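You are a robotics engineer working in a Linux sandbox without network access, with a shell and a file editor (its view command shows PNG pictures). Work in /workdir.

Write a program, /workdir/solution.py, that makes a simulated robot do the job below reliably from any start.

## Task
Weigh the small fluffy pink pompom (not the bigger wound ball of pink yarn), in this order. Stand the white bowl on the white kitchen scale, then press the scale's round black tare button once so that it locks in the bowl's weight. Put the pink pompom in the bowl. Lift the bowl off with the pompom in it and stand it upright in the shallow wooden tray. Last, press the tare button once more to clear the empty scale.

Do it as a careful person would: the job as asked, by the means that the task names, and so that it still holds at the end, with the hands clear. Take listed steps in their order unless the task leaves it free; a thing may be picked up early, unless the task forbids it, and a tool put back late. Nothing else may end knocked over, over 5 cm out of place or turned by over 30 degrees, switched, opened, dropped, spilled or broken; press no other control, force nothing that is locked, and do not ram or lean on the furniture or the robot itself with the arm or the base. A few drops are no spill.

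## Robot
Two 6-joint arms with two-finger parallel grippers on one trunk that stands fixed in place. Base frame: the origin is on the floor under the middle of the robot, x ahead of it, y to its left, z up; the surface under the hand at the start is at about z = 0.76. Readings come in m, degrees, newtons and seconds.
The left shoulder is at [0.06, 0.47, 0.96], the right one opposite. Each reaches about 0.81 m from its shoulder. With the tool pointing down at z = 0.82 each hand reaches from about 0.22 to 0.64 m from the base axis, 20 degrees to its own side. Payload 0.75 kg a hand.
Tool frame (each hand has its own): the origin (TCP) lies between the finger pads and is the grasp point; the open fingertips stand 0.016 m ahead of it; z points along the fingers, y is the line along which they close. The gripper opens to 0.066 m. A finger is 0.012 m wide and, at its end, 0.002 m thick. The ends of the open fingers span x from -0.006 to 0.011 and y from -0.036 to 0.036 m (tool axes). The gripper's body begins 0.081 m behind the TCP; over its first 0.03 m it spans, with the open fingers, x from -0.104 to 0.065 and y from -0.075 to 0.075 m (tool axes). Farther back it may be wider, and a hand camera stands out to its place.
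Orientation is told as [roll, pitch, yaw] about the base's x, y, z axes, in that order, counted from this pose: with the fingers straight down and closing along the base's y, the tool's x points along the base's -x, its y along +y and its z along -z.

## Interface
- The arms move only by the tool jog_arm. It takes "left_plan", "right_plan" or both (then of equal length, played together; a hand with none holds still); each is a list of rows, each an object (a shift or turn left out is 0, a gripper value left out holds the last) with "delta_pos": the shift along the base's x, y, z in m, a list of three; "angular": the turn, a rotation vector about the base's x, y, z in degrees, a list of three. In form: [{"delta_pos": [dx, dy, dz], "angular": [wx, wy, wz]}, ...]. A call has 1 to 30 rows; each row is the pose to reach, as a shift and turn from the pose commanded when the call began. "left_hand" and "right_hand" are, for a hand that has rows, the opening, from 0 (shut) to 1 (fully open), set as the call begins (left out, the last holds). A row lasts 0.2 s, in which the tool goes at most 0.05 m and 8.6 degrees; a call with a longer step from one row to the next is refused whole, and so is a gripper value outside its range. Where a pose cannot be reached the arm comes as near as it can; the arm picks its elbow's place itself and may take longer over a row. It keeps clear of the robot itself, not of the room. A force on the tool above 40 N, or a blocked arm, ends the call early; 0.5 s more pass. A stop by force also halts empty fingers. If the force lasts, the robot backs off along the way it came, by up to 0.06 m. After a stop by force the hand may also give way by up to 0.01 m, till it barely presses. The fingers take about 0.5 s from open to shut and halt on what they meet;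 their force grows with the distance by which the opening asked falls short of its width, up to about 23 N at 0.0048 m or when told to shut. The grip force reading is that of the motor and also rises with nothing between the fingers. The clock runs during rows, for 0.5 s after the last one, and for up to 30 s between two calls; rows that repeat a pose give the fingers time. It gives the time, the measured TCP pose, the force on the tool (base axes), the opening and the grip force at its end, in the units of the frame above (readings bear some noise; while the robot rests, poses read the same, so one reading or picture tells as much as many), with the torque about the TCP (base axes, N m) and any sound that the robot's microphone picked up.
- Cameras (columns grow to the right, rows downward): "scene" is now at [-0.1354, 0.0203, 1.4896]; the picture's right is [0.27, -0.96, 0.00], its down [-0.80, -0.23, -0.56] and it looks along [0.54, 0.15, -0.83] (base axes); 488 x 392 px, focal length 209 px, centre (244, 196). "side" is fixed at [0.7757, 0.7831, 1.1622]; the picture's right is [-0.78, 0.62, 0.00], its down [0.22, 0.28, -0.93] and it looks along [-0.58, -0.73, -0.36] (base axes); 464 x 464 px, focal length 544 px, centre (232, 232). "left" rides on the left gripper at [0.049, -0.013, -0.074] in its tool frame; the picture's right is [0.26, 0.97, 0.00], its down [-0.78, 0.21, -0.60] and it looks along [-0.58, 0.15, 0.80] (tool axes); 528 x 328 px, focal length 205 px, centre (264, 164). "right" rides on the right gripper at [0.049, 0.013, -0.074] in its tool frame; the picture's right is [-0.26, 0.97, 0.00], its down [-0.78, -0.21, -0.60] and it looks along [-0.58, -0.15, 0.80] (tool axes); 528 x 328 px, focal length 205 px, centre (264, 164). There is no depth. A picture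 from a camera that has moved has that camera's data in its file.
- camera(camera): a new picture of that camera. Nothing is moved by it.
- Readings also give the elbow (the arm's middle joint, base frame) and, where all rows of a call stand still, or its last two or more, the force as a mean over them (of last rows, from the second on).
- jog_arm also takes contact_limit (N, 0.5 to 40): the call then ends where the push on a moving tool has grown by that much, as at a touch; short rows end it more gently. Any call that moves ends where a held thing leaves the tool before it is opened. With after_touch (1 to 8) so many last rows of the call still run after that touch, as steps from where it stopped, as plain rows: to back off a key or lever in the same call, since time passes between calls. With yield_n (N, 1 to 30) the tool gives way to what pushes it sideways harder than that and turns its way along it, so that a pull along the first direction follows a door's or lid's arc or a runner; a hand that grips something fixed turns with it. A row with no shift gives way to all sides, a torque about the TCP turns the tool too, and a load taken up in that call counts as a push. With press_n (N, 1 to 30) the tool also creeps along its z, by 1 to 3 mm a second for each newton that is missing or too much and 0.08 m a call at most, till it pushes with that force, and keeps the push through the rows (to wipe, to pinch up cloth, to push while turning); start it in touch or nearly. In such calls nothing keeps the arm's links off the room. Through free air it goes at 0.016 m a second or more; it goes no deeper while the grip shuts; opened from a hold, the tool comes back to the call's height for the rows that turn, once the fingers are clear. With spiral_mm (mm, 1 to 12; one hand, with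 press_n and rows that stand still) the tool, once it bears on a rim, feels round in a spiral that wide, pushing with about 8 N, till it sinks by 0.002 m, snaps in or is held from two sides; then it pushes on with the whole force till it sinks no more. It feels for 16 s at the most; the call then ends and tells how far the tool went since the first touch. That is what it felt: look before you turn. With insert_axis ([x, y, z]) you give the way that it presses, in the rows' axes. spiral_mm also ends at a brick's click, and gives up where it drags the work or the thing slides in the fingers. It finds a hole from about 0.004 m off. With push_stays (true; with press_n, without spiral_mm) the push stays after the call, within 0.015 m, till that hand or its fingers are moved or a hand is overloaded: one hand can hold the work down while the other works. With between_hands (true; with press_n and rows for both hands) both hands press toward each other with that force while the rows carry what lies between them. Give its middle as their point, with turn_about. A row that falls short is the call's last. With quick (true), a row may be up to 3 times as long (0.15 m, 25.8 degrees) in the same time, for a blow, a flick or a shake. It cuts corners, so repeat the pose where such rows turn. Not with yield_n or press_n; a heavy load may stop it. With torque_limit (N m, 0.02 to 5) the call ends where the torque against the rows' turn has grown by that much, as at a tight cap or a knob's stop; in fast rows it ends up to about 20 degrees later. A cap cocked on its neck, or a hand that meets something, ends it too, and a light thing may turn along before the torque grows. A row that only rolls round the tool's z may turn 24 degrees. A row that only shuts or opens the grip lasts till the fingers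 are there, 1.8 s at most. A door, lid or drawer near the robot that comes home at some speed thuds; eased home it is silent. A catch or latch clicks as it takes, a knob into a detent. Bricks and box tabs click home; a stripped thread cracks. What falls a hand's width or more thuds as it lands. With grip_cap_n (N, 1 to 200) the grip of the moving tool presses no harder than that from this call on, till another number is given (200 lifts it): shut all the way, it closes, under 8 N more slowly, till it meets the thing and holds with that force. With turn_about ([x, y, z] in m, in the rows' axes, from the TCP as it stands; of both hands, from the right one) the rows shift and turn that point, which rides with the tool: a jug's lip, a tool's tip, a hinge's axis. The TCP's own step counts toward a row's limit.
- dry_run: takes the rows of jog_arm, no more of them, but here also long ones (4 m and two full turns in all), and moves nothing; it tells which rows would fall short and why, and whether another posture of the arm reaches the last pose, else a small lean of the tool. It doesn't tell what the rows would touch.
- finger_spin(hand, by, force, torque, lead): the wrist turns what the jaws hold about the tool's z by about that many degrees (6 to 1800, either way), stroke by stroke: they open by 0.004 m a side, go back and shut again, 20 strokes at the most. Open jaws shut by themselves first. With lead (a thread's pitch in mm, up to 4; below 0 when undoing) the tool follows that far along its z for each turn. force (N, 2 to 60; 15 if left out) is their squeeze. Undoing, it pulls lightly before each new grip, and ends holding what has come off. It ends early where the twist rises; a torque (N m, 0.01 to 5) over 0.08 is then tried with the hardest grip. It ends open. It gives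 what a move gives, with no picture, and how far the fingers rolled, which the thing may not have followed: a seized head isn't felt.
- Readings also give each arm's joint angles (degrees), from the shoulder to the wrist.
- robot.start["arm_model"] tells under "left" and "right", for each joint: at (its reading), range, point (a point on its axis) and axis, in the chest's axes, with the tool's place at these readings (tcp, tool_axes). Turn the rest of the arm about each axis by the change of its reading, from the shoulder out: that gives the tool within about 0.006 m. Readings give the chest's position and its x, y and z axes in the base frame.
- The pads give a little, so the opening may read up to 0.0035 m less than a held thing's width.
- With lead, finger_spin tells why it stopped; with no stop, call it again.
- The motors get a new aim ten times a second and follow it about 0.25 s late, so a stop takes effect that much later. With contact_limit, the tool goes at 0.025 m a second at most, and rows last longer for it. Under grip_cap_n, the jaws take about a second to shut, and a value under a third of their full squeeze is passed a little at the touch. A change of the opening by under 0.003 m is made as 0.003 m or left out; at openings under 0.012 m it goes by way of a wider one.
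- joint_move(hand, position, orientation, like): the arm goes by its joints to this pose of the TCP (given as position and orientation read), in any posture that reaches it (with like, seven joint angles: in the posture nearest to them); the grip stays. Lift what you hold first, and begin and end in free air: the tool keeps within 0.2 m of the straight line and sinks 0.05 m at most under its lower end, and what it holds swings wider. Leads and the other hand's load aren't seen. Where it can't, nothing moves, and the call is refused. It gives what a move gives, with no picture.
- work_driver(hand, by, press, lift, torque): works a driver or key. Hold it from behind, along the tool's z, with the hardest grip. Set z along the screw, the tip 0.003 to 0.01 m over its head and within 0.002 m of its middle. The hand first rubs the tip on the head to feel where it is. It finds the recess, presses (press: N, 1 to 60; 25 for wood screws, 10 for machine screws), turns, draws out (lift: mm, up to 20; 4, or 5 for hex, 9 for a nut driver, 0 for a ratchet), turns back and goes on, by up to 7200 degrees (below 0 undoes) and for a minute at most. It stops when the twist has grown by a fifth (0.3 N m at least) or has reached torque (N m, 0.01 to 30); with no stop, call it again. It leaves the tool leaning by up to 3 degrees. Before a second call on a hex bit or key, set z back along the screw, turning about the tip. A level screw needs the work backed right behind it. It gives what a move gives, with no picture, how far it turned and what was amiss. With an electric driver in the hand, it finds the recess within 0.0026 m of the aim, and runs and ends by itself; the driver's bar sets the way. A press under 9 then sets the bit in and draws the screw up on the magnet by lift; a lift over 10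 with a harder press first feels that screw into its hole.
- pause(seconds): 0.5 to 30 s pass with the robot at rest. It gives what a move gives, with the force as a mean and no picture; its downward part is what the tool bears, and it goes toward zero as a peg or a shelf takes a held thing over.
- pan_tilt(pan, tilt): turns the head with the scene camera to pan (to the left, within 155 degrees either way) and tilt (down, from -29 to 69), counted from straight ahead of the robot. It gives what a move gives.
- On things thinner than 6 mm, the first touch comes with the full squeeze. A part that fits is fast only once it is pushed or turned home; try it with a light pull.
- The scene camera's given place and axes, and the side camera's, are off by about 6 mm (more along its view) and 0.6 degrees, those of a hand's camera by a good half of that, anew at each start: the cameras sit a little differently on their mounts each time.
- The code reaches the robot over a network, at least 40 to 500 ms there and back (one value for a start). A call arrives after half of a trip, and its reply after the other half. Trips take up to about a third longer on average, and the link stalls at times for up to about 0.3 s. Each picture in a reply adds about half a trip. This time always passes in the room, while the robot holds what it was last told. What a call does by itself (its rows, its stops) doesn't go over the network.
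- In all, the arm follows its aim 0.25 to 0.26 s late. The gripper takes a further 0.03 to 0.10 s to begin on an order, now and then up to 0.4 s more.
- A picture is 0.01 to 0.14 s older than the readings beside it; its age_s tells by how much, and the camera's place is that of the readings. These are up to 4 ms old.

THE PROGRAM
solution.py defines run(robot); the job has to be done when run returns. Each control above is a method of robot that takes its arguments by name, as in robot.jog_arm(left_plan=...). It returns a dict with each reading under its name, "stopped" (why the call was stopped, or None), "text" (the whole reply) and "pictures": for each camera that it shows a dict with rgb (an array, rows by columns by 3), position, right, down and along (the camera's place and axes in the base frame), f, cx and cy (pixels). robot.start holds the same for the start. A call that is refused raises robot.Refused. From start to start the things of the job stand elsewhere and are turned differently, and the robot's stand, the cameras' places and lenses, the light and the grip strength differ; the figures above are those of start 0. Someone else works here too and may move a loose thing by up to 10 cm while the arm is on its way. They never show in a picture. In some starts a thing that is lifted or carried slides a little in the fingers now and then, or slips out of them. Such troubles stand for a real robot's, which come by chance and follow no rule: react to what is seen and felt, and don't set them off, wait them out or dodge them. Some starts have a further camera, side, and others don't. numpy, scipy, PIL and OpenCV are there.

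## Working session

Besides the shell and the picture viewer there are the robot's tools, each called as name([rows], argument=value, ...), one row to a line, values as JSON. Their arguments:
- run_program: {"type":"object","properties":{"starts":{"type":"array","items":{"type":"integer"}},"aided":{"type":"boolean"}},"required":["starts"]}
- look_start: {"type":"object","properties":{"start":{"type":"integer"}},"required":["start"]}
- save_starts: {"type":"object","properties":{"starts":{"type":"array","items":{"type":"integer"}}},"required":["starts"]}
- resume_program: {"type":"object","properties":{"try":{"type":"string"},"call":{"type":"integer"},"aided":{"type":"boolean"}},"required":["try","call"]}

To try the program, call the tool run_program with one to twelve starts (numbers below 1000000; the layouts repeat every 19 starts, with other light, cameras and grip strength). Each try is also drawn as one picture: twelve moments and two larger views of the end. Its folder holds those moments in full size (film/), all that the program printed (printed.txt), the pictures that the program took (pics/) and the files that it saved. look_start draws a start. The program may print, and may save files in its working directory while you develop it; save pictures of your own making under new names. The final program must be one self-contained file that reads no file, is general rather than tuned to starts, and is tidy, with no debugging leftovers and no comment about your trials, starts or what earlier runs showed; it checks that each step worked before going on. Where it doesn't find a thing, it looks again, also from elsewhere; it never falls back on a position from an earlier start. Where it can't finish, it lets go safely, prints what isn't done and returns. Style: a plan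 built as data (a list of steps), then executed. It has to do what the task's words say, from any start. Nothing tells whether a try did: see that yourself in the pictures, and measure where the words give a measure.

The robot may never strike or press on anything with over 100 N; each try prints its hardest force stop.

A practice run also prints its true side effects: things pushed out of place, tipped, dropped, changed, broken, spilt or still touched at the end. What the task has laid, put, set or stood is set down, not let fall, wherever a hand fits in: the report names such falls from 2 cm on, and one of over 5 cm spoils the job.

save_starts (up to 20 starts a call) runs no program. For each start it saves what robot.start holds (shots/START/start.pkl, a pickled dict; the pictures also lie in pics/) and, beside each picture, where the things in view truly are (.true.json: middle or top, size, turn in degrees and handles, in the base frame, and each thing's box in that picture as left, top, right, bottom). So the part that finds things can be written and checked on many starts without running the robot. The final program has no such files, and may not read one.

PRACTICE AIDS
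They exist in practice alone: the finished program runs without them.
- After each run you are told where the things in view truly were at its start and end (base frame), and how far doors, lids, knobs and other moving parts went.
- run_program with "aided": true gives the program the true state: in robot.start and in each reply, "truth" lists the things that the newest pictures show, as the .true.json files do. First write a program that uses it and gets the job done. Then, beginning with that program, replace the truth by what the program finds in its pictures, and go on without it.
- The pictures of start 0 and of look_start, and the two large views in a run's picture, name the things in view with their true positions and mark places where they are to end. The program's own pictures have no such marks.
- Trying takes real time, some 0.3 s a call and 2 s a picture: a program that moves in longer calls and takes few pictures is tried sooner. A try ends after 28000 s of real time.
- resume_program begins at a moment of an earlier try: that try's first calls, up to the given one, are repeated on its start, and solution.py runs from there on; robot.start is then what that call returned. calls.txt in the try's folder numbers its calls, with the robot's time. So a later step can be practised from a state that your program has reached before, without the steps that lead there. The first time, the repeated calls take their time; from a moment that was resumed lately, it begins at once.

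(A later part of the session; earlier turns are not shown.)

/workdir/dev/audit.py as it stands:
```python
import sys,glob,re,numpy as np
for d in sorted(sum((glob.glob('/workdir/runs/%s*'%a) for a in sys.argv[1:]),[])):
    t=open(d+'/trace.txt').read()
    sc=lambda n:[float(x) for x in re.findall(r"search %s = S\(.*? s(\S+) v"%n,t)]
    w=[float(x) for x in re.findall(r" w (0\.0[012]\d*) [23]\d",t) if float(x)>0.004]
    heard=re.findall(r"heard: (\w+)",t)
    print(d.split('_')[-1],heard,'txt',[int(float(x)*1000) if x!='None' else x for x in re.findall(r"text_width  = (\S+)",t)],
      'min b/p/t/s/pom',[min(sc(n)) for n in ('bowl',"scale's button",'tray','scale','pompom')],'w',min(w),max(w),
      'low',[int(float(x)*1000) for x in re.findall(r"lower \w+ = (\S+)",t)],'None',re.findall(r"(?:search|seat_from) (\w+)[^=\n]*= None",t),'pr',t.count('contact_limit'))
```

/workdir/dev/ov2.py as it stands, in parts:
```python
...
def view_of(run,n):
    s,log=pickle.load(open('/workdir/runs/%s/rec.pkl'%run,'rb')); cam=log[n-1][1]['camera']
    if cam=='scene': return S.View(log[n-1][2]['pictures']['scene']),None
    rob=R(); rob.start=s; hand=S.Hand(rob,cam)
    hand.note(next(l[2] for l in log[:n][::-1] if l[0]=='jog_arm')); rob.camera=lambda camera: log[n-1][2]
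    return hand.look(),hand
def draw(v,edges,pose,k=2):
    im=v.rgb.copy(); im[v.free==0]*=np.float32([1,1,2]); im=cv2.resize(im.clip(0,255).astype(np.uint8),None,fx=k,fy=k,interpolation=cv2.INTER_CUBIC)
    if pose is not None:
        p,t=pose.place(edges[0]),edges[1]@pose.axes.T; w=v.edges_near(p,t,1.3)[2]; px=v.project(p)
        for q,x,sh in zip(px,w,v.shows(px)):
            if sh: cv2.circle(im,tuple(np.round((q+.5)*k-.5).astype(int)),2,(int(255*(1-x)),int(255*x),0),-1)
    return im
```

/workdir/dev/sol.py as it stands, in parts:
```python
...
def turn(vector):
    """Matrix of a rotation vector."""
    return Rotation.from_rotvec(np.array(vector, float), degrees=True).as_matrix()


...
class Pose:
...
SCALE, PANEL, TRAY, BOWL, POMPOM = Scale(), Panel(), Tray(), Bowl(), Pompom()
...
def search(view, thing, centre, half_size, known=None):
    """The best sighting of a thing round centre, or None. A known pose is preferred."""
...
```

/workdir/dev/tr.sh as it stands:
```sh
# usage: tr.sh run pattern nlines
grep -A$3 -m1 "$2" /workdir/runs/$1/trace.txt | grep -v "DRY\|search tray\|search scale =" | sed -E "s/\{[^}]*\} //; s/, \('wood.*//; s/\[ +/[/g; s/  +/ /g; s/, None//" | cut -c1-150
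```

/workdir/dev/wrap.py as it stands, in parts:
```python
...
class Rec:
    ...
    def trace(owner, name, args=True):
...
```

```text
truly, at the end (base frame, m): cereal bowl middle [0.363, 0.423, 0.798], turned 15.0 degrees; kitchen scale pan top [0.448, 0.05, 0.778], turned -90.0 degrees; pompom middle [0.378, 0.42, 0.792]; bowl top [0.363, 0.423, 0.772], turned 15.0 degrees; wooden tray top [0.363, 0.422, 0.763], turned 172.0 degrees; pompom tie middle [0.364, 0.446, 0.779]; wooden tray middle [0.363, 0.422, 0.775], turned 172.0 degrees; index card middle [0.525, -0.355, 0.761], turned -87.0 degrees; pompom maker half middle [0.55, 0.56, 0.785], turned -78.0 degrees; red first upper arch middle [0.544, 0.555, 0.782], turned to 0.0 degrees (shut 0.0, open 180.0); ink pad middle [0.565, -0.5, 0.768], turned -90.0 degrees; red second upper arch middle [0.556, 0.565, 0.782], turned to -0.0 degrees (shut 0.0, open 180.0); red second lower arch middle [0.556, 0.565, 0.771], turned to -0.0 degrees (shut 0.0, open 180.0); pompom maker middle [0.55, 0.56, 0.768], turned -78.0 degrees; cream second upper arch middle [0.589, 0.26, 0.781], turned to 168.0 degrees (shut 0.0, open 180.0); rubber stamp middle [0.63, -0.395, 0.798], turned -84.0 degrees
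truly, parts that move: kitchen scale tare button slides from 0 (shut) to 2 (open) mm: -0 at the start, -0 to 2 on the way, -0 at the end; cream second upper arch turns from 0 (shut) to 180 (open) degrees: 168 at the start, 168 to 168 on the way, 168 at the end; cream second lower arch turns from 0 (shut) to 180 (open) degrees: 168 at the start, 168 to 168 on the way, 168 at the end; red first upper arch turns from 0 (shut) to 180 (open) degrees: 0 at the start, 0 to 0 on the way, 0 at the end; red second upper arch turns from 0 (shut) to 180 (open) degrees: -0 at the start, -0 to -0 on the way, -0 at the end; red second lower arch turns from 0 (shut) to 180 (open) degrees: -0 at the start, -0 to -0 on the way, -0 at the end; red first lower arch turns from 0 (shut) to 180 (open) degrees: 0 at the start, 0 to 0 on the way, 0 at the end; yarn winder spindle turns from 0 (shut) to 360 (open) degrees: 0 at the start, 0 to 0 on the way, 0 at the end
Done: stand the bowl on the scale.
Done: tare the scale with the bowl on it.
Done: put the pompom in the bowl.
Done: stand the bowl in the tray.
Done: clear the empty scale.

start 5605: the program ran to its end; ended at 233 s after 174 calls; force stops 0; side effects: none; picture: runs/017_start5605/film.png
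truly, at the start (base frame, m): cereal bowl middle [0.302, -0.178, 0.794], turned -94.0 degrees; kitchen scale pan top [0.448, 0.05, 0.778], turned -90.0 degrees; kitchen scale tare button middle [0.344, -0.005, 0.779], slid to -0.0 (shut 0.0, open 0.002); pompom middle [0.424, 0.197, 0.78]; bowl top [0.302, -0.178, 0.768], turned -94.0 degrees; wooden tray top [0.369, 0.368, 0.763], turned 101.0 degrees; wooden tray middle [0.369, 0.368, 0.775], turned 101.0 degrees; pompom tie middle [0.479, 0.197, 0.764]; cream second upper arch middle [0.589, 0.26, 0.781], turned to 168.0 degrees (shut 0.0, open 180.0); cream second lower arch middle [0.589, 0.26, 0.772], turned to 168.0 degrees (shut 0.0, open 180.0); kitchen scale middle [0.43, 0.05, 0.769], turned -90.0 degrees; pompom middle [0.659, 0.198, 0.786]; pompom maker half middle [0.672, 0.264, 0.785], turned 1.0 degrees; pompom maker middle [0.672, 0.264, 0.768], turned 1.0 degrees; pompom maker half middle [0.55, 0.56, 0.785], turned -78.0 degrees; red first upper arch middle [0.544, 0.555, 0.782], turned to 0.0 degrees (shut 0.0, open 180.0)
truly, at the end (base frame, m): cereal bowl middle [0.377, 0.383, 0.798], turned -117.0 degrees; kitchen scale pan top [0.448, 0.05, 0.778], turned -90.0 degrees; kitchen scale tare button middle [0.344, -0.005, 0.779], slid to -0.0 (shut 0.0, open 0.002); pompom middle [0.387, 0.37, 0.791]; bowl top [0.377, 0.383, 0.772], turned -117.0 degrees; wooden tray top [0.369, 0.368, 0.763], turned 101.0 degrees; pompom tie middle [0.396, 0.397, 0.778]; wooden tray middle [0.369, 0.368, 0.775], turned 101.0 degrees; index card middle [0.525, -0.355, 0.761], turned -87.0 degrees; pompom maker half middle [0.55, 0.56, 0.785], turned -78.0 degrees; red first upper arch middle [0.544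, 0.555, 0.782], turned to 0.0 degrees (shut 0.0, open 180.0); red first lower arch middle [0.544, 0.555, 0.771], turned to 0.0 degrees (shut 0.0, open 180.0); ink pad middle [0.565, -0.5, 0.768], turned -90.0 degrees; red second upper arch middle [0.556, 0.565, 0.782], turned to -0.0 degrees (shut 0.0, open 180.0); red second lower arch middle [0.556, 0.565, 0.771], turned to -0.0 degrees (shut 0.0, open 180.0); pompom maker middle [0.55, 0.56, 0.768], turned -78.0 degrees
truly, parts that move: kitchen scale tare button slides from 0 (shut) to 2 (open) mm: -0 at the start, -0 to 2 on the way, -0 at the end; cream second upper arch turns from 0 (shut) to 180 (open) degrees: 168 at the start, 168 to 168 on the way, 168 at the end; cream second lower arch turns from 0 (shut) to 180 (open) degrees: 168 at the start, 168 to 168 on the way, 168 at the end; red first upper arch turns from 0 (shut) to 180 (open) degrees: 0 at the start, 0 to 0 on the way, 0 at the end; red first lower arch turns from 0 (shut) to 180 (open) degrees: 0 at the start, 0 to 0 on the way, 0 at the end; red second upper arch turns from 0 (shut) to 180 (open) degrees: -0 at the start, -0 to -0 on the way, -0 at the end; cream first upper arch turns from 0 (shut) to 180 (open) degrees: 172 at the start, 172 to 172 on the way, 172 at the end; cream first lower arch turns from 0 (shut) to 180 (open) degrees: 172 at the start, 172 to 172 on the way, 172 at the end
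Done: stand the bowl on the scale.
Done: tare the scale with the bowl on it.
Done: put the pompom in the bowl.
Trying to stand the bowl in the tray: the bowl hangs loose in the fingers.
Done: stand the bowl in the tray.
Done: clear the empty scale.

start 6706: the program ran to its end; ended at 174 s after 142 calls; force stops 0; side effects: none; picture: runs/017_start6706/film.png
truly, at the start (base frame, m): cereal bowl middle [0.37, -0.181, 0.794], turned 169.0 degrees; kitchen scale pan top [0.448, 0.05, 0.778], turned -90.0 degrees; kitchen scale tare button middle [0.344, -0.005, 0.779], slid to -0.0 (shut 0.0, open 0.002); pompom middle [0.424, 0.197, 0.78]; bowl top [0.37, -0.181, 0.768], turned 169.0 degrees; wooden tray top [0.327, 0.44, 0.763], turned -68.0 degrees; kitchen scale middle [0.43, 0.05, 0.769], turned -90.0 degrees; pompom tie middle [0.479, 0.197, 0.764]; wooden tray middle [0.327, 0.44, 0.775], turned -68.0 degrees; cream second upper arch middle [0.589, 0.26, 0.781], turned to 168.0 degrees (shut 0.0, open 180.0); cream second lower arch middle [0.589, 0.26, 0.772], turned to 168.0 degrees (shut 0.0, open 180.0); index card middle [0.525, -0.355, 0.761], turned -87.0 degrees; pompom middle [0.659, 0.198, 0.786]; loose yarn middle [0.657, -0.221, 0.773]; pompom maker half middle [0.672, 0.264, 0.785], turned 1.0 degrees; pompom maker middle [0.672, 0.264, 0.768], turned 1.0 degrees
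truly, at the end (base frame, m): cereal bowl middle [0.328, 0.44, 0.798], turned 154.0 degrees; kitchen scale pan top [0.448, 0.05, 0.778], turned -90.0 degrees; kitchen scale tare button middle [0.344, -0.005, 0.779], slid to -0.0 (shut 0.0, open 0.002); pompom middle [0.332, 0.437, 0.792]; bowl top [0.328, 0.44, 0.772], turned 154.0 degrees; wooden tray top [0.327, 0.44, 0.763], turned -68.0 degrees; pompom tie middle [0.333, 0.463, 0.779]; wooden tray middle [0.327, 0.44, 0.775], turned -68.0 degrees; index card middle [0.525, -0.355, 0.761], turned -87.0 degrees; pompom maker half middle [0.55, 0.56, 0.785], turned -78.0 degrees; red first upper arch middle [0.544, 0.555, 0.782], turned to 0.0 degrees (shut 0.0, open 180.0); red first lower arch middle [0.544, 0.555, 0.771], turned to 0.0 degrees (shut 0.0, open 180.0); ink pad middle [0.565, -0.5, 0.768], turned -90.0 degrees; pompom maker middle [0.55, 0.56, 0.768], turned -78.0 degrees; cream second upper arch middle [0.589, 0.26, 0.781], turned to 168.0 degrees (shut 0.0, open 180.0); rubber stamp middle [0.63, -0.395, 0.798], turned -84.0 degrees
truly, parts that move: kitchen scale tare button slides from 0 (shut) to 2 (open) mm: -0 at the start, -0 to 2 on the way, -0 at the end; cream second upper arch turns from 0 (shut) to 180 (open) degrees: 168 at the start, 168 to 168 on the way, 168 at the end; cream second lower arch turns from 0 (shut) to 180 (open) degrees: 168 at the start, 168 to 168 on the way, 168 at the end; red first upper arch turns from 0 (shut) to 180 (open) degrees: 0 at the start, 0 to 0 on the way, 0 at the end; red first lower arch turns from 0 (shut) to 180 (open) degrees: 0 at the start, 0 to 0 on the way, 0 at the end; yarn winder spindle turns from 0 (shut) to 360 (open) degrees: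 0 at the start, 0 to 0 on the way, 0 at the end; cream first upper arch turns from 0 (shut) to 180 (open) degrees: 172 at the start, 172 to 172 on the way, 172 at the end; cream first lower arch turns from 0 (shut) to 180 (open) degrees: 172 at the start, 172 to 172 on the way, 172 at the end
Done: stand the bowl on the scale.
Done: tare the scale with the bowl on it.
Done: put the pompom in the bowl.
Done: stand the bowl in the tray.
Done: clear the empty scale.

start 7807: the program ran to its end; ended at 180 s after 147 calls; force stops 0; side effects: none; picture: runs/017_start7807/film.png
truly, at the start (base frame, m): cereal bowl middle [0.371, -0.209, 0.794], turned 13.0 degrees; kitchen scale pan top [0.448, 0.0, 0.778], turned -90.0 degrees; kitchen scale tare button middle [0.344, -0.055, 0.779], slid to -0.0 (shut 0.0, open 0.002); pompom middle [0.424, 0.147, 0.78]; bowl top [0.371, -0.209, 0.768], turned 13.0 degrees; wooden tray top [0.311, 0.34, 0.763], turned -83.0 degrees; kitchen scale middle [0.43, 0.0, 0.769], turned -90.0 degrees; pompom tie middle [0.479, 0.147, 0.764]; wooden tray middle [0.311, 0.34, 0.775], turned -83.0 degrees; index card middle [0.525, -0.405, 0.761], turned -87.0 degrees; loose yarn middle [0.657, -0.271, 0.773]; cream second upper arch middle [0.589, 0.21, 0.781], turned to 168.0 degrees (shut 0.0, open 180.0)
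truly, at the end (base frame, m): cereal bowl middle [0.314, 0.341, 0.798], turned -9.0 degrees; kitchen scale pan top [0.448, 0.0, 0.778], turned -90.0 degrees; pompom middle [0.314, 0.332, 0.792]; bowl top [0.314, 0.341, 0.772], turned -9.0 degrees; wooden tray top [0.311, 0.34, 0.763], turned -83.0 degrees; pompom tie middle [0.326, 0.354, 0.778]; wooden tray middle [0.311, 0.34, 0.775], turned -83.0 degrees; pompom maker half middle [0.55, 0.51, 0.785], turned -78.0 degrees; red first upper arch middle [0.544, 0.505, 0.782], turned to 0.0 degrees (shut 0.0, open 180.0); index card middle [0.525, -0.405, 0.761], turned -87.0 degrees; red first lower arch middle [0.544, 0.505, 0.771], turned to 0.0 degrees (shut 0.0, open 180.0); red second upper arch middle [0.556, 0.515, 0.782], turned to -0.0 degrees (shut 0.0, open 180.0); red second lower arch middle [0.556, 0.515, 0.771], turned to -0.0 degrees (shut 0.0, open 180.0); pompom maker middle [0.55, 0.51, 0.768], turned -78.0 degrees; ink pad middle [0.565, -0.55, 0.768], turned -90.0 degrees; yarn snippet middle [0.62, 0.45, 0.761], turned 4.0 degrees
truly, parts that move: kitchen scale tare button slides from 0 (shut) to 2 (open) mm: -0 at the start, -0 to 2 on the way, -0 at the end; cream second upper arch turns from 0 (shut) to 180 (open) degrees: 168 at the start, 168 to 168 on the way, 168 at the end; red first upper arch turns from 0 (shut) to 180 (open) degrees: 0 at the start, 0 to 0 on the way, 0 at the end; red first lower arch turns from 0 (shut) to 180 (open) degrees: 0 at the start, 0 to 0 on the way, 0 at the end; red second upper arch turns from 0 (shut) to 180 (open) degrees: -0 at the start, -0 to -0 on the way, -0 at the end; red second lower arch turns from 0 (shut) to 180 (open) degrees: -0 at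 the start, -0 to -0 on the way, -0 at the end; yarn winder spindle turns from 0 (shut) to 360 (open) degrees: 0 at the start, 0 to 0 on the way, 0 at the end; cream second lower arch turns from 0 (shut) to 180 (open) degrees: 168 at the start, 168 to 168 on the way, 168 at the end
Done: stand the bowl on the scale.
Done: tare the scale with the bowl on it.
Done: put the pompom in the bowl.
Done: stand the bowl in the tray.
Done: clear the empty scale.

start 8908: the program ran to its end; ended at 294 s after 193 calls; force stops 0; side effects: none; picture: runs/017_start8908/film.png
truly, at the start (base frame, m): cereal bowl middle [0.345, -0.24, 0.794], turned 60.0 degrees; kitchen scale pan top [0.448, 0.0, 0.778], turned -90.0 degrees; kitchen scale tare button middle [0.344, -0.055, 0.779], slid to -0.0 (shut 0.0, open 0.002); pompom middle [0.424, 0.147, 0.78]; bowl top [0.345, -0.24, 0.768], turned 60.0 degrees; wooden tray top [0.295, 0.258, 0.763], turned -80.0 degrees; kitchen scale middle [0.43, 0.0, 0.769], turned -90.0 degrees; wooden tray middle [0.295, 0.258, 0.775], turned -80.0 degrees; pompom tie middle [0.479, 0.147, 0.764]; index card middle [0.525, -0.405, 0.761], turned -87.0 degrees; loose yarn middle [0.657, -0.271, 0.773]; cream second upper arch middle [0.589, 0.21, 0.781], turned to 168.0 degrees (shut 0.0, open 180.0)
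truly, at the end (base frame, m): cereal bowl middle [0.301, 0.268, 0.798], turned 24.0 degrees; kitchen scale pan top [0.448, 0.0, 0.778], turned -90.0 degrees; kitchen scale tare button middle [0.344, -0.055, 0.779], slid to -0.0 (shut 0.0, open 0.002); pompom middle [0.306, 0.267, 0.792]; bowl top [0.301, 0.268, 0.772], turned 24.0 degrees; wooden tray top [0.295, 0.258, 0.763], turned -80.0 degrees; pompom tie middle [0.311, 0.286, 0.778]; wooden tray middle [0.295, 0.258, 0.775], turned -80.0 degrees; pompom maker half middle [0.55, 0.51, 0.785], turned -78.0 degrees; red first upper arch middle [0.544, 0.505, 0.782], turned to 0.0 degrees (shut 0.0, open 180.0); index card middle [0.525, -0.405, 0.761], turned -87.0 degrees; ink pad middle [0.565, -0.55, 0.768], turned -90.0 degrees; rubber stamp middle [0.63, -0.445, 0.798], turned -84.0 degrees; orange first upper arch middle [0.549, 0.654, 0.781], turned to 0.0 degrees (shut 0.0, open 180.0); pompom maker half middle [0.565, 0.655, 0.785], turned -98.0 degrees; orange first lower arch middle [0.549, 0.654, 0.772], turned to 0.0 degrees (shut 0.0, open 180.0)
truly, parts that move: kitchen scale tare button slides from 0 (shut) to 2 (open) mm: -0 at the start, -0 to 2 on the way, -0 at the end; cream second upper arch turns from 0 (shut) to 180 (open) degrees: 168 at the start, 168 to 168 on the way, 168 at the end; red first upper arch turns from 0 (shut) to 180 (open) degrees: 0 at the start, 0 to 0 on the way, 0 at the end; orange first upper arch turns from 0 (shut) to 180 (open) degrees: 0 at the start, 0 to 0 on the way, 0 at the end; orange first lower arch turns from 0 (shut) to 180 (open) degrees: 0 at the start, 0 to 0 on the way, 0 at the end; yarn winder spindle turns from 0 (shut) to 360 (open) degrees: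 0 at the start, 0 to 0 on the way, 0 at the end; yarn winder crank turns from 0 (shut) to 360 (open) degrees: 0 at the start, 0 to 0 on the way, 0 at the end; cream second lower arch turns from 0 (shut) to 180 (open) degrees: 168 at the start, 168 to 168 on the way, 168 at the end
Trying to stand the bowl on the scale: the bowl hangs loose in the fingers.
Done: stand the bowl on the scale.
Done: tare the scale with the bowl on it.
Done: put the pompom in the bowl.
Done: stand the bowl in the tray.
Done: clear the empty scale.

start 10009: the program ran to its end; ended at 295 s after 181 calls; force stops 0; side effects: none; picture: runs/017_start10009/film.png
truly, at the start (base frame, m): cereal bowl middle [0.365, -0.218, 0.794], turned 18.0 degrees; kitchen scale pan top [0.448, 0.0, 0.778], turned -90.0 degrees; kitchen scale tare button middle [0.344, -0.055, 0.779], slid to -0.0 (shut 0.0, open 0.002); pompom middle [0.424, 0.147, 0.78]; bowl top [0.365, -0.218, 0.768], turned 18.0 degrees; wooden tray top [0.329, 0.376, 0.763], turned -3.0 degrees; kitchen scale middle [0.43, 0.0, 0.769], turned -90.0 degrees; pompom tie middle [0.479, 0.147, 0.764]; wooden tray middle [0.329, 0.376, 0.775], turned -3.0 degrees; cream second upper arch middle [0.589, 0.21, 0.781], turned to 168.0 degrees (shut 0.0, open 180.0); cream second lower arch middle [0.589, 0.21, 0.772], turned to 168.0 degrees (shut 0.0, open 180.0); index card middle [0.525, -0.405, 0.761], turned -87.0 degrees; pompom middle [0.659, 0.148, 0.786]; loose yarn middle [0.657, -0.271, 0.773]; pompom maker half middle [0.672, 0.214, 0.785], turned 1.0 degrees
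truly, at the end (base frame, m): cereal bowl middle [0.328, 0.378, 0.798], turned 11.0 degrees; kitchen scale pan top [0.448, 0.0, 0.778], turned -90.0 degrees; kitchen scale tare button middle [0.344, -0.055, 0.779], slid to -0.0 (shut 0.0, open 0.002); pompom middle [0.33, 0.358, 0.792]; bowl top [0.328, 0.378, 0.772], turned 11.0 degrees; wooden tray top [0.329, 0.376, 0.763], turned -3.0 degrees; pompom tie middle [0.339, 0.385, 0.778]; wooden tray middle [0.329, 0.376, 0.775], turned -3.0 degrees; pompom maker half middle [0.55, 0.51, 0.785], turned -78.0 degrees; red first upper arch middle [0.544, 0.505, 0.782], turned to 0.0 degrees (shut 0.0, open 180.0); red first lower arch middle [0.544, 0.505, 0.771], turned to 0.0 degrees (shut 0.0, open 180.0); index card middle [0.525, -0.405, 0.761], turned -87.0 degrees; red second upper arch middle [0.556, 0.515, 0.782], turned to -0.0 degrees (shut 0.0, open 180.0); ink pad middle [0.565, -0.55, 0.768], turned -90.0 degrees; orange first upper arch middle [0.549, 0.654, 0.781], turned to 0.0 degrees (shut 0.0, open 180.0); pompom maker half middle [0.565, 0.655, 0.785], turned -98.0 degrees
truly, parts that move: kitchen scale tare button slides from 0 (shut) to 2 (open) mm: -0 at the start, -0 to 2 on the way, -0 at the end; cream second upper arch turns from 0 (shut) to 180 (open) degrees: 168 at the start, 168 to 168 on the way, 168 at the end; cream second lower arch turns from 0 (shut) to 180 (open) degrees: 168 at the start, 168 to 168 on the way, 168 at the end; red first upper arch turns from 0 (shut) to 180 (open) degrees: 0 at the start, 0 to 0 on the way, 0 at the end; red first lower arch turns from 0 (shut) to 180 (open) degrees: 0 at the start, 0 to 0 on the way, 0 at the end; red second upper arch turns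 from 0 (shut) to 180 (open) degrees: -0 at the start, -0 to -0 on the way, -0 at the end; orange first upper arch turns from 0 (shut) to 180 (open) degrees: 0 at the start, 0 to 0 on the way, 0 at the end; cream first upper arch turns from 0 (shut) to 180 (open) degrees: 172 at the start, 172 to 172 on the way, 172 at the end
Done: stand the bowl on the scale.
Done: tare the scale with the bowl on it.
Done: put the pompom in the bowl.
Trying to stand the bowl in the tray: the bowl hangs loose in the fingers.
Done: stand the bowl in the tray.
Done: clear the empty scale.

start 11110: the program ran to its end; ended at 175 s after 152 calls; force stops 0; side effects: none; picture: runs/017_start11110/film.png
truly, at the start (base frame, m): cereal bowl middle [0.383, -0.323, 0.794], turned -91.0 degrees; kitchen scale pan top [0.448, 0.0, 0.778], turned -90.0 degrees; kitchen scale tare button middle [0.344, -0.055, 0.779], slid to -0.0 (shut 0.0, open 0.002); pompom middle [0.424, 0.147, 0.78]; bowl top [0.383, -0.323, 0.768], turned -91.0 degrees; wooden tray top [0.322, 0.384, 0.763], turned -89.0 degrees; kitchen scale middle [0.43, 0.0, 0.769], turned -90.0 degrees; pompom tie middle [0.479, 0.147, 0.764]; wooden tray middle [0.322, 0.384, 0.775], turned -89.0 degrees; cream second upper arch middle [0.589, 0.21, 0.781], turned to 168.0 degrees (shut 0.0, open 180.0); cream second lower arch middle [0.589, 0.21, 0.772], turned to 168.0 degrees (shut 0.0, open 180.0); index card middle [0.525, -0.405, 0.761], turned -87.0 degrees
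truly, at the end (base frame, m): cereal bowl middle [0.323, 0.383, 0.798], turned -102.0 degrees; kitchen scale pan top [0.448, 0.0, 0.778], turned -90.0 degrees; kitchen scale tare button middle [0.344, -0.055, 0.779], slid to -0.0 (shut 0.0, open 0.002); pompom middle [0.33, 0.375, 0.792]; bowl top [0.323, 0.383, 0.772], turned -102.0 degrees; wooden tray top [0.322, 0.384, 0.763], turned -89.0 degrees; pompom tie middle [0.327, 0.399, 0.778]; wooden tray middle [0.322, 0.384, 0.775], turned -89.0 degrees; pompom maker half middle [0.55, 0.51, 0.785], turned -78.0 degrees; red first upper arch middle [0.544, 0.505, 0.782], turned to 0.0 degrees (shut 0.0, open 180.0); index card middle [0.525, -0.405, 0.761], turned -87.0 degrees; red first lower arch middle [0.544, 0.505, 0.771], turned to 0.0 degrees (shut 0.0, open 180.0); pompom maker middle [0.55, 0.51, 0.768], turned -78.0 degrees; ink pad middle [0.565, -0.55, 0.768], turned -90.0 degrees; rubber stamp middle [0.63, -0.445, 0.798], turned -84.0 degrees; orange first upper arch middle [0.549, 0.654, 0.781], turned to 0.0 degrees (shut 0.0, open 180.0)
truly, parts that move: kitchen scale tare button slides from 0 (shut) to 2 (open) mm: -0 at the start, -0 to 2 on the way, -0 at the end; cream second upper arch turns from 0 (shut) to 180 (open) degrees: 168 at the start, 168 to 168 on the way, 168 at the end; cream second lower arch turns from 0 (shut) to 180 (open) degrees: 168 at the start, 168 to 168 on the way, 168 at the end; red first upper arch turns from 0 (shut) to 180 (open) degrees: 0 at the start, 0 to 0 on the way, 0 at the end; red first lower arch turns from 0 (shut) to 180 (open) degrees: 0 at the start, 0 to 0 on the way, 0 at the end; orange first upper arch turns from 0 (shut) to 180 (open) degrees: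 0 at the start, 0 to 0 on the way, 0 at the end; yarn winder spindle turns from 0 (shut) to 360 (open) degrees: 0 at the start, 0 to 0 on the way, 0 at the end; yarn winder crank turns from 0 (shut) to 360 (open) degrees: 0 at the start, 0 to 0 on the way, 0 at the end
Done: stand the bowl on the scale.
Done: tare the scale with the bowl on it.
Done: put the pompom in the bowl.
Done: stand the bowl in the tray.
Done: clear the empty scale.

start 12211: the program ran to its end; ended at 168 s after 141 calls; force stops 0; side effects: none; picture: runs/017_start12211/film.png
truly, at the start (base frame, m): cereal bowl middle [0.355, -0.185, 0.794], turned -10.0 degrees; kitchen scale pan top [0.448, 0.05, 0.778], turned -90.0 degrees; kitchen scale tare button middle [0.344, -0.005, 0.779], slid to -0.0 (shut 0.0, open 0.002); pompom middle [0.424, 0.197, 0.78]; bowl top [0.355, -0.185, 0.768], turned -10.0 degrees; wooden tray top [0.354, 0.441, 0.763], turned 129.0 degrees; kitchen scale middle [0.43, 0.05, 0.769], turned -90.0 degrees; pompom tie middle [0.479, 0.197, 0.764]; index card middle [0.525, -0.355, 0.761], turned -87.0 degrees; loose yarn middle [0.657, -0.221, 0.773]; wooden tray middle [0.354, 0.441, 0.775], turned 129.0 degrees; cream second upper arch middle [0.589, 0.26, 0.781], turned to 168.0 degrees (shut 0.0, open 180.0); cream second lower arch middle [0.589, 0.26, 0.772], turned to 168.0 degrees (shut 0.0, open 180.0)
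truly, at the end (base frame, m): cereal bowl middle [0.359, 0.448, 0.798], turned -21.0 degrees; kitchen scale pan top [0.448, 0.05, 0.778], turned -90.0 degrees; kitchen scale tare button middle [0.344, -0.005, 0.779], slid to -0.0 (shut 0.0, open 0.002); pompom middle [0.369, 0.444, 0.792]; bowl top [0.359, 0.448, 0.772], turned -21.0 degrees; wooden tray top [0.354, 0.441, 0.763], turned 129.0 degrees; pompom tie middle [0.362, 0.467, 0.778]; wooden tray middle [0.354, 0.441, 0.775], turned 129.0 degrees; index card middle [0.525, -0.355, 0.761], turned -87.0 degrees; pompom maker half middle [0.55, 0.56, 0.785], turned -78.0 degrees; red first upper arch middle [0.544, 0.555, 0.782], turned to 0.0 degrees (shut 0.0, open 180.0); red first lower arch middle [0.544, 0.555, 0.771], turned to 0.0 degrees (shut 0.0, open 180.0); red second upper arch middle [0.556, 0.565, 0.782], turned to -0.0 degrees (shut 0.0, open 180.0); ink pad middle [0.565, -0.5, 0.768], turned -90.0 degrees; red second lower arch middle [0.556, 0.565, 0.771], turned to -0.0 degrees (shut 0.0, open 180.0); pompom maker middle [0.55, 0.56, 0.768], turned -78.0 degrees
truly, parts that move: kitchen scale tare button slides from 0 (shut) to 2 (open) mm: -0 at the start, -0 to 2 on the way, -0 at the end; cream second upper arch turns from 0 (shut) to 180 (open) degrees: 168 at the start, 168 to 168 on the way, 168 at the end; cream second lower arch turns from 0 (shut) to 180 (open) degrees: 168 at the start, 168 to 168 on the way, 168 at the end; red first upper arch turns from 0 (shut) to 180 (open) degrees: 0 at the start, 0 to 0 on the way, 0 at the end; red first lower arch turns from 0 (shut) to 180 (open) degrees: 0 at the start, 0 to 0 on the way, 0 at the end; red second upper arch turns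 from 0 (shut) to 180 (open) degrees: -0 at the start, -0 to -0 on the way, -0 at the end; red second lower arch turns from 0 (shut) to 180 (open) degrees: -0 at the start, -0 to -0 on the way, -0 at the end; yarn winder spindle turns from 0 (shut) to 360 (open) degrees: 0 at the start, 0 to 0 on the way, 0 at the end
Done: stand the bowl on the scale.
Done: tare the scale with the bowl on it.
Done: put the pompom in the bowl.
Done: stand the bowl in the tray.
Done: clear the empty scale.

start 13312: the program ran to its end; ended at 169 s after 138 calls; force stops 0; side effects: none; picture: runs/017_start13312/film.png
truly, at the start (base frame, m): cereal bowl middle [0.437, -0.184, 0.794], turned 90.0 degrees; kitchen scale pan top [0.448, 0.0, 0.778], turned -90.0 degrees; kitchen scale tare button middle [0.344, -0.055, 0.779], slid to -0.0 (shut 0.0, open 0.002); pompom middle [0.424, 0.147, 0.78]; bowl top [0.437, -0.184, 0.768], turned 90.0 degrees; wooden tray top [0.329, 0.423, 0.763], turned 116.0 degrees; pompom tie middle [0.479, 0.147, 0.764]; kitchen scale middle [0.43, 0.0, 0.769], turned -90.0 degrees; cream second upper arch middle [0.589, 0.21, 0.781], turned to 168.0 degrees (shut 0.0, open 180.0); wooden tray middle [0.329, 0.423, 0.775], turned 116.0 degrees; cream second lower arch middle [0.589, 0.21, 0.772], turned to 168.0 degrees (shut 0.0, open 180.0); pompom middle [0.659, 0.148, 0.786]; pompom maker half middle [0.672, 0.214, 0.785], turned 1.0 degrees
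truly, at the end (base frame, m): cereal bowl middle [0.331, 0.426, 0.798], turned 93.0 degrees; kitchen scale pan top [0.448, 0.0, 0.778], turned -90.0 degrees; kitchen scale tare button middle [0.344, -0.055, 0.779], slid to -0.0 (shut 0.0, open 0.002); pompom middle [0.334, 0.419, 0.793]; bowl top [0.331, 0.426, 0.772], turned 93.0 degrees; wooden tray top [0.329, 0.423, 0.763], turned 116.0 degrees; pompom tie middle [0.36, 0.429, 0.783]; wooden tray middle [0.329, 0.423, 0.775], turned 116.0 degrees; pompom maker half middle [0.55, 0.51, 0.785], turned -78.0 degrees; red first upper arch middle [0.544, 0.505, 0.782], turned to 0.0 degrees (shut 0.0, open 180.0); index card middle [0.525, -0.405, 0.761], turned -87.0 degrees; red first lower arch middle [0.544, 0.505, 0.771], turned to 0.0 degrees (shut 0.0, open 180.0); ink pad middle [0.565, -0.55, 0.768], turned -90.0 degrees; rubber stamp middle [0.63, -0.445, 0.798], turned -84.0 degrees; orange first upper arch middle [0.549, 0.654, 0.781], turned to 0.0 degrees (shut 0.0, open 180.0); pompom maker half middle [0.565, 0.655, 0.785], turned -98.0 degrees
truly, parts that move: kitchen scale tare button slides from 0 (shut) to 2 (open) mm: -0 at the start, -0 to 2 on the way, -0 at the end; cream second upper arch turns from 0 (shut) to 180 (open) degrees: 168 at the start, 168 to 168 on the way, 168 at the end; cream second lower arch turns from 0 (shut) to 180 (open) degrees: 168 at the start, 168 to 168 on the way, 168 at the end; red first upper arch turns from 0 (shut) to 180 (open) degrees: 0 at the start, 0 to 0 on the way, 0 at the end; red first lower arch turns from 0 (shut) to 180 (open) degrees: 0 at the start, 0 to 0 on the way, 0 at the end; orange first upper arch turns from 0 (shut) to 180 (open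) degrees: 0 at the start, 0 to 0 on the way, 0 at the end; yarn winder spindle turns from 0 (shut) to 360 (open) degrees: 0 at the start, 0 to 0 on the way, 0 at the end; cream first upper arch turns from 0 (shut) to 180 (open) degrees: 172 at the start, 172 to 172 on the way, 172 at the end
Done: stand the bowl on the scale.
Done: tare the scale with the bowl on it.
Done: put the pompom in the bowl.
Done: stand the bowl in the tray.
Done: clear the empty scale.
```

```bash
cd /workdir && python3 dev/audit.py 017 | cut -c1-210; for r in 1201 3403 5605 8908 10009; do echo == $r; grep -B7 -A14 "SETBACK" runs/017_start$r/trace.txt | grep -v "DRY\|search tray\|search scale =\|search pom\|PIC\|choose\|d \[0 0 0\] \[0 0 0\] {'\(right\|left\)_hand': 0.0}" | sed -E "s/\{[^}]*\} //; s/\[ +/[/g; s/  +/ /g" | cut -c1-130; done
```

```text
start10009 ['click', 'click'] txt [49, 29, 49, 29] min b/p/t/s/pom [0.83, 0.95, 0.84, 0.92, 0.82] w 0.0091 0.0182 low [5, 3, 35, 2] None [] pr 2
start11110 ['click', 'click'] txt [49, 29, 49, 29] min b/p/t/s/pom [0.76, 0.96, 0.86, 0.92, 0.81] w 0.0093 0.0099 low [7, 1, 2] None [] pr 2
start1201 ['click', 'click'] txt ['None', 'None', 49, 29] min b/p/t/s/pom [0.77, 0.96, 0.9, 0.89, 0.9] w 0.0096 0.0186 low [15, 3, 3, 3] None [] pr 2
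start12211 ['click', 'click'] txt [49, 29, 47, 29] min b/p/t/s/pom [0.81, 0.96, 0.9, 0.91, 0.87] w 0.0096 0.01 low [8, 2, 3] None [] pr 2
start13312 ['click', 'click'] txt [47, 29, 49, 29] min b/p/t/s/pom [0.82, 0.96, 0.83, 0.94, 0.94] w 0.0098 0.0109 low [4, 2, 1] None [] pr 3
start2302 ['click', 'click'] txt [49, 29, 49, 29] min b/p/t/s/pom [0.8, 0.86, 0.69, 0.81, 0.85] w 0.0088 0.0099 low [7, 1, 2] None [] pr 2
start3403 ['click', 'click'] txt [49, 29, 49, 29] min b/p/t/s/pom [0.81, 0.91, 0.75, 0.89, 0.84] w 0.0091 0.0157 low [49, 5, 1, 1] None [] pr 2
start4504 ['click', 'click'] txt [49, 29, 49, 29] min b/p/t/s/pom [0.81, 0.95, 0.73, 0.91, 0.74] w 0.0089 0.01 low [5, 2, 1] None [] pr 2
start5605 ['click', 'click'] txt [47, 29, 49, 29] min b/p/t/s/pom [0.73, 0.96, 0.73, 0.88, 0.85] w 0.0087 0.0099 low [6, 2, 31, 4] None [] pr 4
start6706 ['click', 'click'] txt [49, 29, 47, 29] min b/p/t/s/pom [0.88, 0.96, 0.97, 0.83, 0.88] w 0.0092 0.0119 low [3, 3, 0] None [] pr 4
start7807 ['click', 'click'] txt [47, 29, 49, 29] min b/p/t/s/pom [0.82, 0.96, 0.88, 0.89, 0.85] w 0.0098 0.0099 low [5, 1, 1] None [] pr 4
start8908 ['click', 'click'] txt [49, 29, 49, 29] min b/p/t/s/pom [0.68, 0.96, 0.78, 0.81, 0.71] w 0.0089 0.0184 low [10, 2, 2, 7] None [] pr 2
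== 1201
20 t22 r d [8 30 1] [0 0 -1] -> [0.3938, -0.2045, 0.8721] F [-12.3, -7.9, -2.2] w 0.0098 33 
21 t23 r d [5 31 -15] [-1 2 -1] -> [0.3984, -0.1732, 0.8575] F [-11.7, -10.3, -1.7] w 0.0098 34 
22 t25 r d [8 30 0] [0 0 -1] -> [0.4075, -0.1452, 0.8584] F [-12.1, -13.5, 0.0] w 0.0186 33 
 !! SETBACK the bowl hangs loose in the fingers
27 t32 r d [0 0 0] [0 0 0] -> [0.408, -0.1449, 0.8583] F [-9.3, -10.6, 2.4] w 0.0184 33 
28 t33 r d [0 0 8] [0 0 0] -> [0.4063, -0.1437, 0.86] F [-10.0, -9.4, -5.8] w 0.0184 33 
29 t33 r d [2 -1 6] [0 -1 0] -> [0.4066, -0.144, 0.8603] F [-0.9, -0.9, -6.8] w 0.0184 33 
30 t34 r d [1 -1 6] [0 -1 0] -> [0.4063, -0.1442, 0.8604] F [5.5, 6.3, -7.5] w 0.0184 33 
31 t39 r d [0 0 0] [0 0 0] -> [0.4114, -0.1442, 0.8431] F [0.6, -0.1, 3.9] w 0.0155 33 
 lower right = 0.0157
32 t42 r d [0 0 0] [0 0 0] -> [0.4105, -0.1446, 0.8417] F [2.2, 1.6, 0.1] w 0.0461 0 
33 t43 r d [-7 -28 83] [0 0 0] -> [0.4024, -0.1704, 0.9087] F [0.5, 2.1, -8.9] w 0.0461 0 
34 t45 r d [-102 -250 141] [-18 2 11] -> [0.3061, -0.4169, 1.0629] F [1.8, 1.6, -7.1] w 0.0659 0 
 search bowl = S([0.4184 -0.0799 0.7602] yaw-0 tilt0 slant[0. -0.] s0.86 v1.00)
== 3403
16 t20 r d [0 0 0] [0 0 0] -> [0.3809, -0.3526, 0.8141] F [-2.9, -0.2, 4.0] w 0.0101 33 
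17 t21 r d [0 0 50] [0 0 0] -> [0.3727, -0.3524, 0.8503] F [1.0, -0.9, -12.3] w 0.0168 0 
18 t22 r d [8 0 14] [0 -2 -1] -> [0.3799, -0.3525, 0.8611] F [1.7, 0.5, -12.8] w 0.0157 33 
 !! SETBACK the bowl hangs loose in the fingers
23 t30 r d [0 0 0] [0 0 0] -> [0.3819, -0.3524, 0.864] F [5.0, 0.6, -11.7] w 0.0157 33 
24 t31 r d [0 0 7] [0 0 0] -> [0.3804, -0.3527, 0.869] F [1.3, 0.8, -15.3] w 0.0157 33 
25 t36 r d [0 0 0] [0 0 0] -> [0.387, -0.3519, 0.8477] F [1.5, -0.3, 4.7] w 0.0157 33 
26 t41 r d [0 0 0] [0 0 0] -> [0.3872, -0.3522, 0.8172] F [0.8, -0.3, 6.8] w 0.0101 33 
27 t46 r d [0 0 0] [0 0 0] -> [0.3891, -0.3524, 0.8147] F [1.4, -2.4, 10.9] w 0.0101 33 
 lower right = 0.0493
28 t48 r d [0 0 0] [0 0 0] -> [0.388, -0.3522, 0.8123] F [0.1, -1.4, 5.1] w 0.0462 0 
29 t50 r d [-10 -44 109] [0 0 0] -> [0.3745, -0.3958, 0.9071] F [1.3, 0.1, -9.5] w 0.0462 0 
30 t51 r d [-75 -24 143] [-22 1 8] -> [0.3041, -0.4185, 1.053] F [2.5, -0.2, -7.7] w 0.0661 0 
 search bowl = S([0.3747 -0.2678 0.7645] yaw-0 tilt0 slant[-0. -0.] s0.96 v1.00)
== 5605
 droop left = 0.0014
105 t136 l d [-9 32 1] [0 0 0] -> [0.4228, 0.1533, 0.8744] F [16.8, -12.4, -6.8] w 0.0099 33 
106 t137 l d [-10 33 -7] [1 1 0] -> [0.4139, 0.1856, 0.8711] F [16.2, -9.5, -8.9] w 0.0029 33 
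 !! SETBACK the bowl hangs loose in the fingers
111 t145 l d [0 0 0] [0 0 0] -> [0.4132, 0.1869, 0.8714] F [10.5, -6.7, -7.8] w 0.0029 33 
112 t146 l d [0 0 8] [0 0 0] -> [0.4119, 0.1879, 0.8737] F [1.5, -1.7, -14.3] w 0.0029 33 
113 t151 l d [0 0 0] [0 0 0] -> [0.4181, 0.184, 0.8415] F [2.2, -0.2, 9.2] w 0.0029 33 
114 t156 l d [0 0 0] [0 0 0] -> [0.4178, 0.1846, 0.8406] F [0.7, 0.8, 7.6] w 0.0029 34 
 lower left = 0.031
115 t158 l d [0 0 0] [0 0 0] -> [0.4177, 0.1851, 0.8403] F [1.6, 0.0, -0.5] w 0.0464 0 
116 t160 l d [-10 42 79] [0 0 0] -> [0.4051, 0.2272, 0.9037] F [4.5, -3.6, -7.8] w 0.0464 0 
117 t162 l d [-105 193 146] [28 -1 -23] -> [0.3083, 0.4156, 1.0569] F [-0.5, -1.3, -10.1] w 0.0661 0 
 search bowl = S([0.4615 0.113 0.7692] yaw-0 tilt0 slant[-0. -0.] s0.83 v1.00)
 seated pompom bowl = True
== 8908
20 t28 r d [0 0 0] [0 0 0] -> [0.3346, -0.3082, 0.8094] F [3.4, 0.9, 6.4] w 0.0102 33 
21 t29 r d [0 0 50] [0 0 0] -> [0.3252, -0.3119, 0.8441] F [-1.1, -1.4, -11.3] w 0.0161 0 
22 t31 r d [9 4 15] [1 -2 0] -> [0.3338, -0.3083, 0.8588] F [-0.5, 0.4, -15.0] w 0.0184 33 
 !! SETBACK the bowl hangs loose in the fingers
27 t40 r d [0 0 0] [0 0 0] -> [0.3365, -0.3074, 0.8618] F [3.9, 0.8, -11.5] w 0.0181 34 
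28 t41 r d [0 0 8] [0 0 0] -> [0.3338, -0.3083, 0.8658] F [-0.4, 0.5, -14.1] w 0.0181 33 
29 t46 r d [0 0 0] [0 0 0] -> [0.3416, -0.3057, 0.8526] F [3.0, 0.5, 6.4] w 0.0175 33 
 lower right = 0.0105
30 t48 r d [0 0 0] [0 0 0] -> [0.3417, -0.3058, 0.8522] F [1.6, 0.1, 3.2] w 0.0465 0 
31 t50 r d [-4 -26 73] [0 0 0] -> [0.3331, -0.3321, 0.9137] F [-0.3, 1.4, -10.1] w 0.0464 0 
32 t52 r d [-33 -88 136] [-19 1 3] -> [0.3048, -0.4174, 1.0521] F [0.6, 1.9, -8.2] w 0.066 0 
 search bowl = S([0.361 -0.26 0.7676] yaw-0 tilt0 slant[-0. -0.] s0.76 v1.00)
 seated pompom bowl = False
== 10009
 droop left = 0.0
108 t170 l d [-13 30 2] [0 0 1] -> [0.4475, 0.1006, 0.8821] F [15.1, -13.6, -5.9] w 0.0182 25 
 !! SETBACK the bowl hangs loose in the fingers
113 t179 l d [0 0 0] [0 0 0] -> [0.4465, 0.1026, 0.8822] F [8.4, -8.1, -6.9] w 0.003 27 
114 t180 l d [0 0 8] [0 0 0] -> [0.4451, 0.1036, 0.8829] F [0.8, -1.1, -11.3] w 0.003 26 
115 t181 l d [2 -1 7] [0 -1 0] -> [0.4466, 0.1023, 0.8878] F [-1.8, -1.6, -12.5] w 0.003 26 
116 t186 l d [0 0 0] [0 0 0] -> [0.4506, 0.0986, 0.8514] F [3.1, -2.3, 2.6] w 0.003 26 
117 t192 l d [0 0 0] [0 0 0] -> [0.4521, 0.0982, 0.8476] F [4.7, -2.0, 7.7] w 0.003 26 
 lower left = 0.035
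118 t194 l d [0 0 0] [0 0 0] -> [0.4519, 0.099, 0.8467] F [0.8, 0.5, 3.9] w 0.046 0 
119 t196 l d [-7 35 75] [0 0 0] -> [0.445, 0.1325, 0.9055] F [13.9, -9.6, -3.7] w 0.046 0 
120 t198 l d [-145 288 145] [25 -1 -21] -> [0.3034, 0.4185, 1.0651] F [9.8, -1.8, 3.7] w 0.0657 0 
 search bowl = S([0.46 0.0045 0.7846] yaw-1 tilt0 slant[0. -0.] s0.86 v1.00)
```

```bash
cd /workdir && python3 - <<'E'
import glob,re
for d in sorted(glob.glob('runs/01[0-35-7]*')):
    try: L=open(d+'/trace.txt').read().split('\n')
    except: continue
    seq=[];prev=None
    for l in L:
        m=re.search(r" t(\d+) . d (\[.*?\]) .* w (\S+) (\d+)",l)
        if not m: continue
        if re.search(r"d \[0 0 0\] \[0 0 0\] \{'\w+_hand': 0.0\}",l):
            if not seq: seq=[prev]
            seq.append((m[1],m[3],m[4]))
        elif seq: print(d[5:],' '.join('t%s:%s/%s'%x for x in seq)); seq=[]
        prev=(m[1],m[3],m[4])
E
grep -B8 -m1 "text_width  = None" runs/017_start1201/trace.txt | cut -c1-150; python3 - <<'E'
import sys,re; sys.path.insert(0,'/workdir/dev'); from ov2 import *
run='017_start1201'; L=open('/workdir/runs/%s/trace.txt'%run).read().split('\n'); ims=[]
for i,l in enumerate(L):
    if 'text_width  = None' in l:
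        j=max(k for k in range(i) if "search scale's" in L[k]); n=int(L[j-1].split()[0])
        m=re.search(r"S\(\[(.*?)\] yaw(\S+)",L[j]); P=S.Pose(np.array(m[1].split(),float),S.turn(float(m[2])*S.UP))
        v,h=view_of(run,n); sg=S.search(v,S.PANEL,P.position,(.02,.02),P); ims.append(draw(v,S.PANEL.edges,sg.apparent))
cv2.imwrite('/workdir/dev/m1.png',ims[0][...,::-1])
E
```

```text
012_start10 t88:0.0392/0 t92:0.0/2
012_start2 t43:0.0397/0 t45:0.0/26
012_start3 t113:0.0397/0 t117:0.0/0
012_start6 t135:0.0397/0 t136:0.0035/33
012_start7 t119:0.04/0 t120:0.0/26
012_start8 t43:0.0392/0 t44:0.0/24
013_start10 t88:0.0392/0 t92:0.0/4
013_start14 t158:0.0398/0 t160:0.0/18
013_start3 t110:0.0398/0 t114:0.0/0
013_start5 t107:0.0398/0 t111:0.0/0
013_start6 t144:0.0397/0 t146:0.0038/33
013_start9 t32:0.0395/0 t33:0.0/23
015_start105 t18:0.0178/33 t20:0.0174/33 t21:0.0174/33 t22:0.0174/33 t24:0.0174/32
016_start119 t126:0.0175/31 t127:0.009/33
017_start10009 t170:0.0182/25 t172:0.003/26 t173:0.003/26 t175:0.003/26 t177:0.003/26
017_start1201 t25:0.0186/33 t26:0.0186/34 t27:0.0186/32 t29:0.0184/33 t30:0.0184/33
017_start3403 t22:0.0157/33 t24:0.0157/33 t25:0.0157/33 t27:0.0157/33 t28:0.0157/33
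017_start5605 t137:0.0029/33 t139:0.0029/33 t140:0.0029/33 t142:0.0029/33 t143:0.0029/33
017_start8908 t31:0.0184/33 t32:0.0181/33 t34:0.0181/33 t36:0.0181/33 t38:0.0181/33
    search pompom = S([0.424  0.1999 0.76  ] yaw0 tilt0 slant[0. 0.] s0.97 v1.00)
    seated bowl scale = True
66 DRY every row is in reach
    choose left = P([0.3425 0.0017 0.781 ] [  0.   0. -60.])
67 t87 l d [  41 -419 -155] [  1   0 -60] {'left_hand': 0.0} -> [0.3387, 0.0058, 0.8942] F [-12.7, 21.4, -2.0] w 0.0 25  
68 t88 l d [ 5 -7  3] [ 0  0 -1] {'left_hand': 0.0} -> [0.344, -0.0014, 0.8974] F [-13.9, 23.1, -3.2] w 0.0 25  
69 PIC left []
    search scale's button = S([0.4311 0.0465 0.7593] yaw-1 tilt0 slant[ 0. -2.] s1.00 v0.71)
    text_width  = None
```

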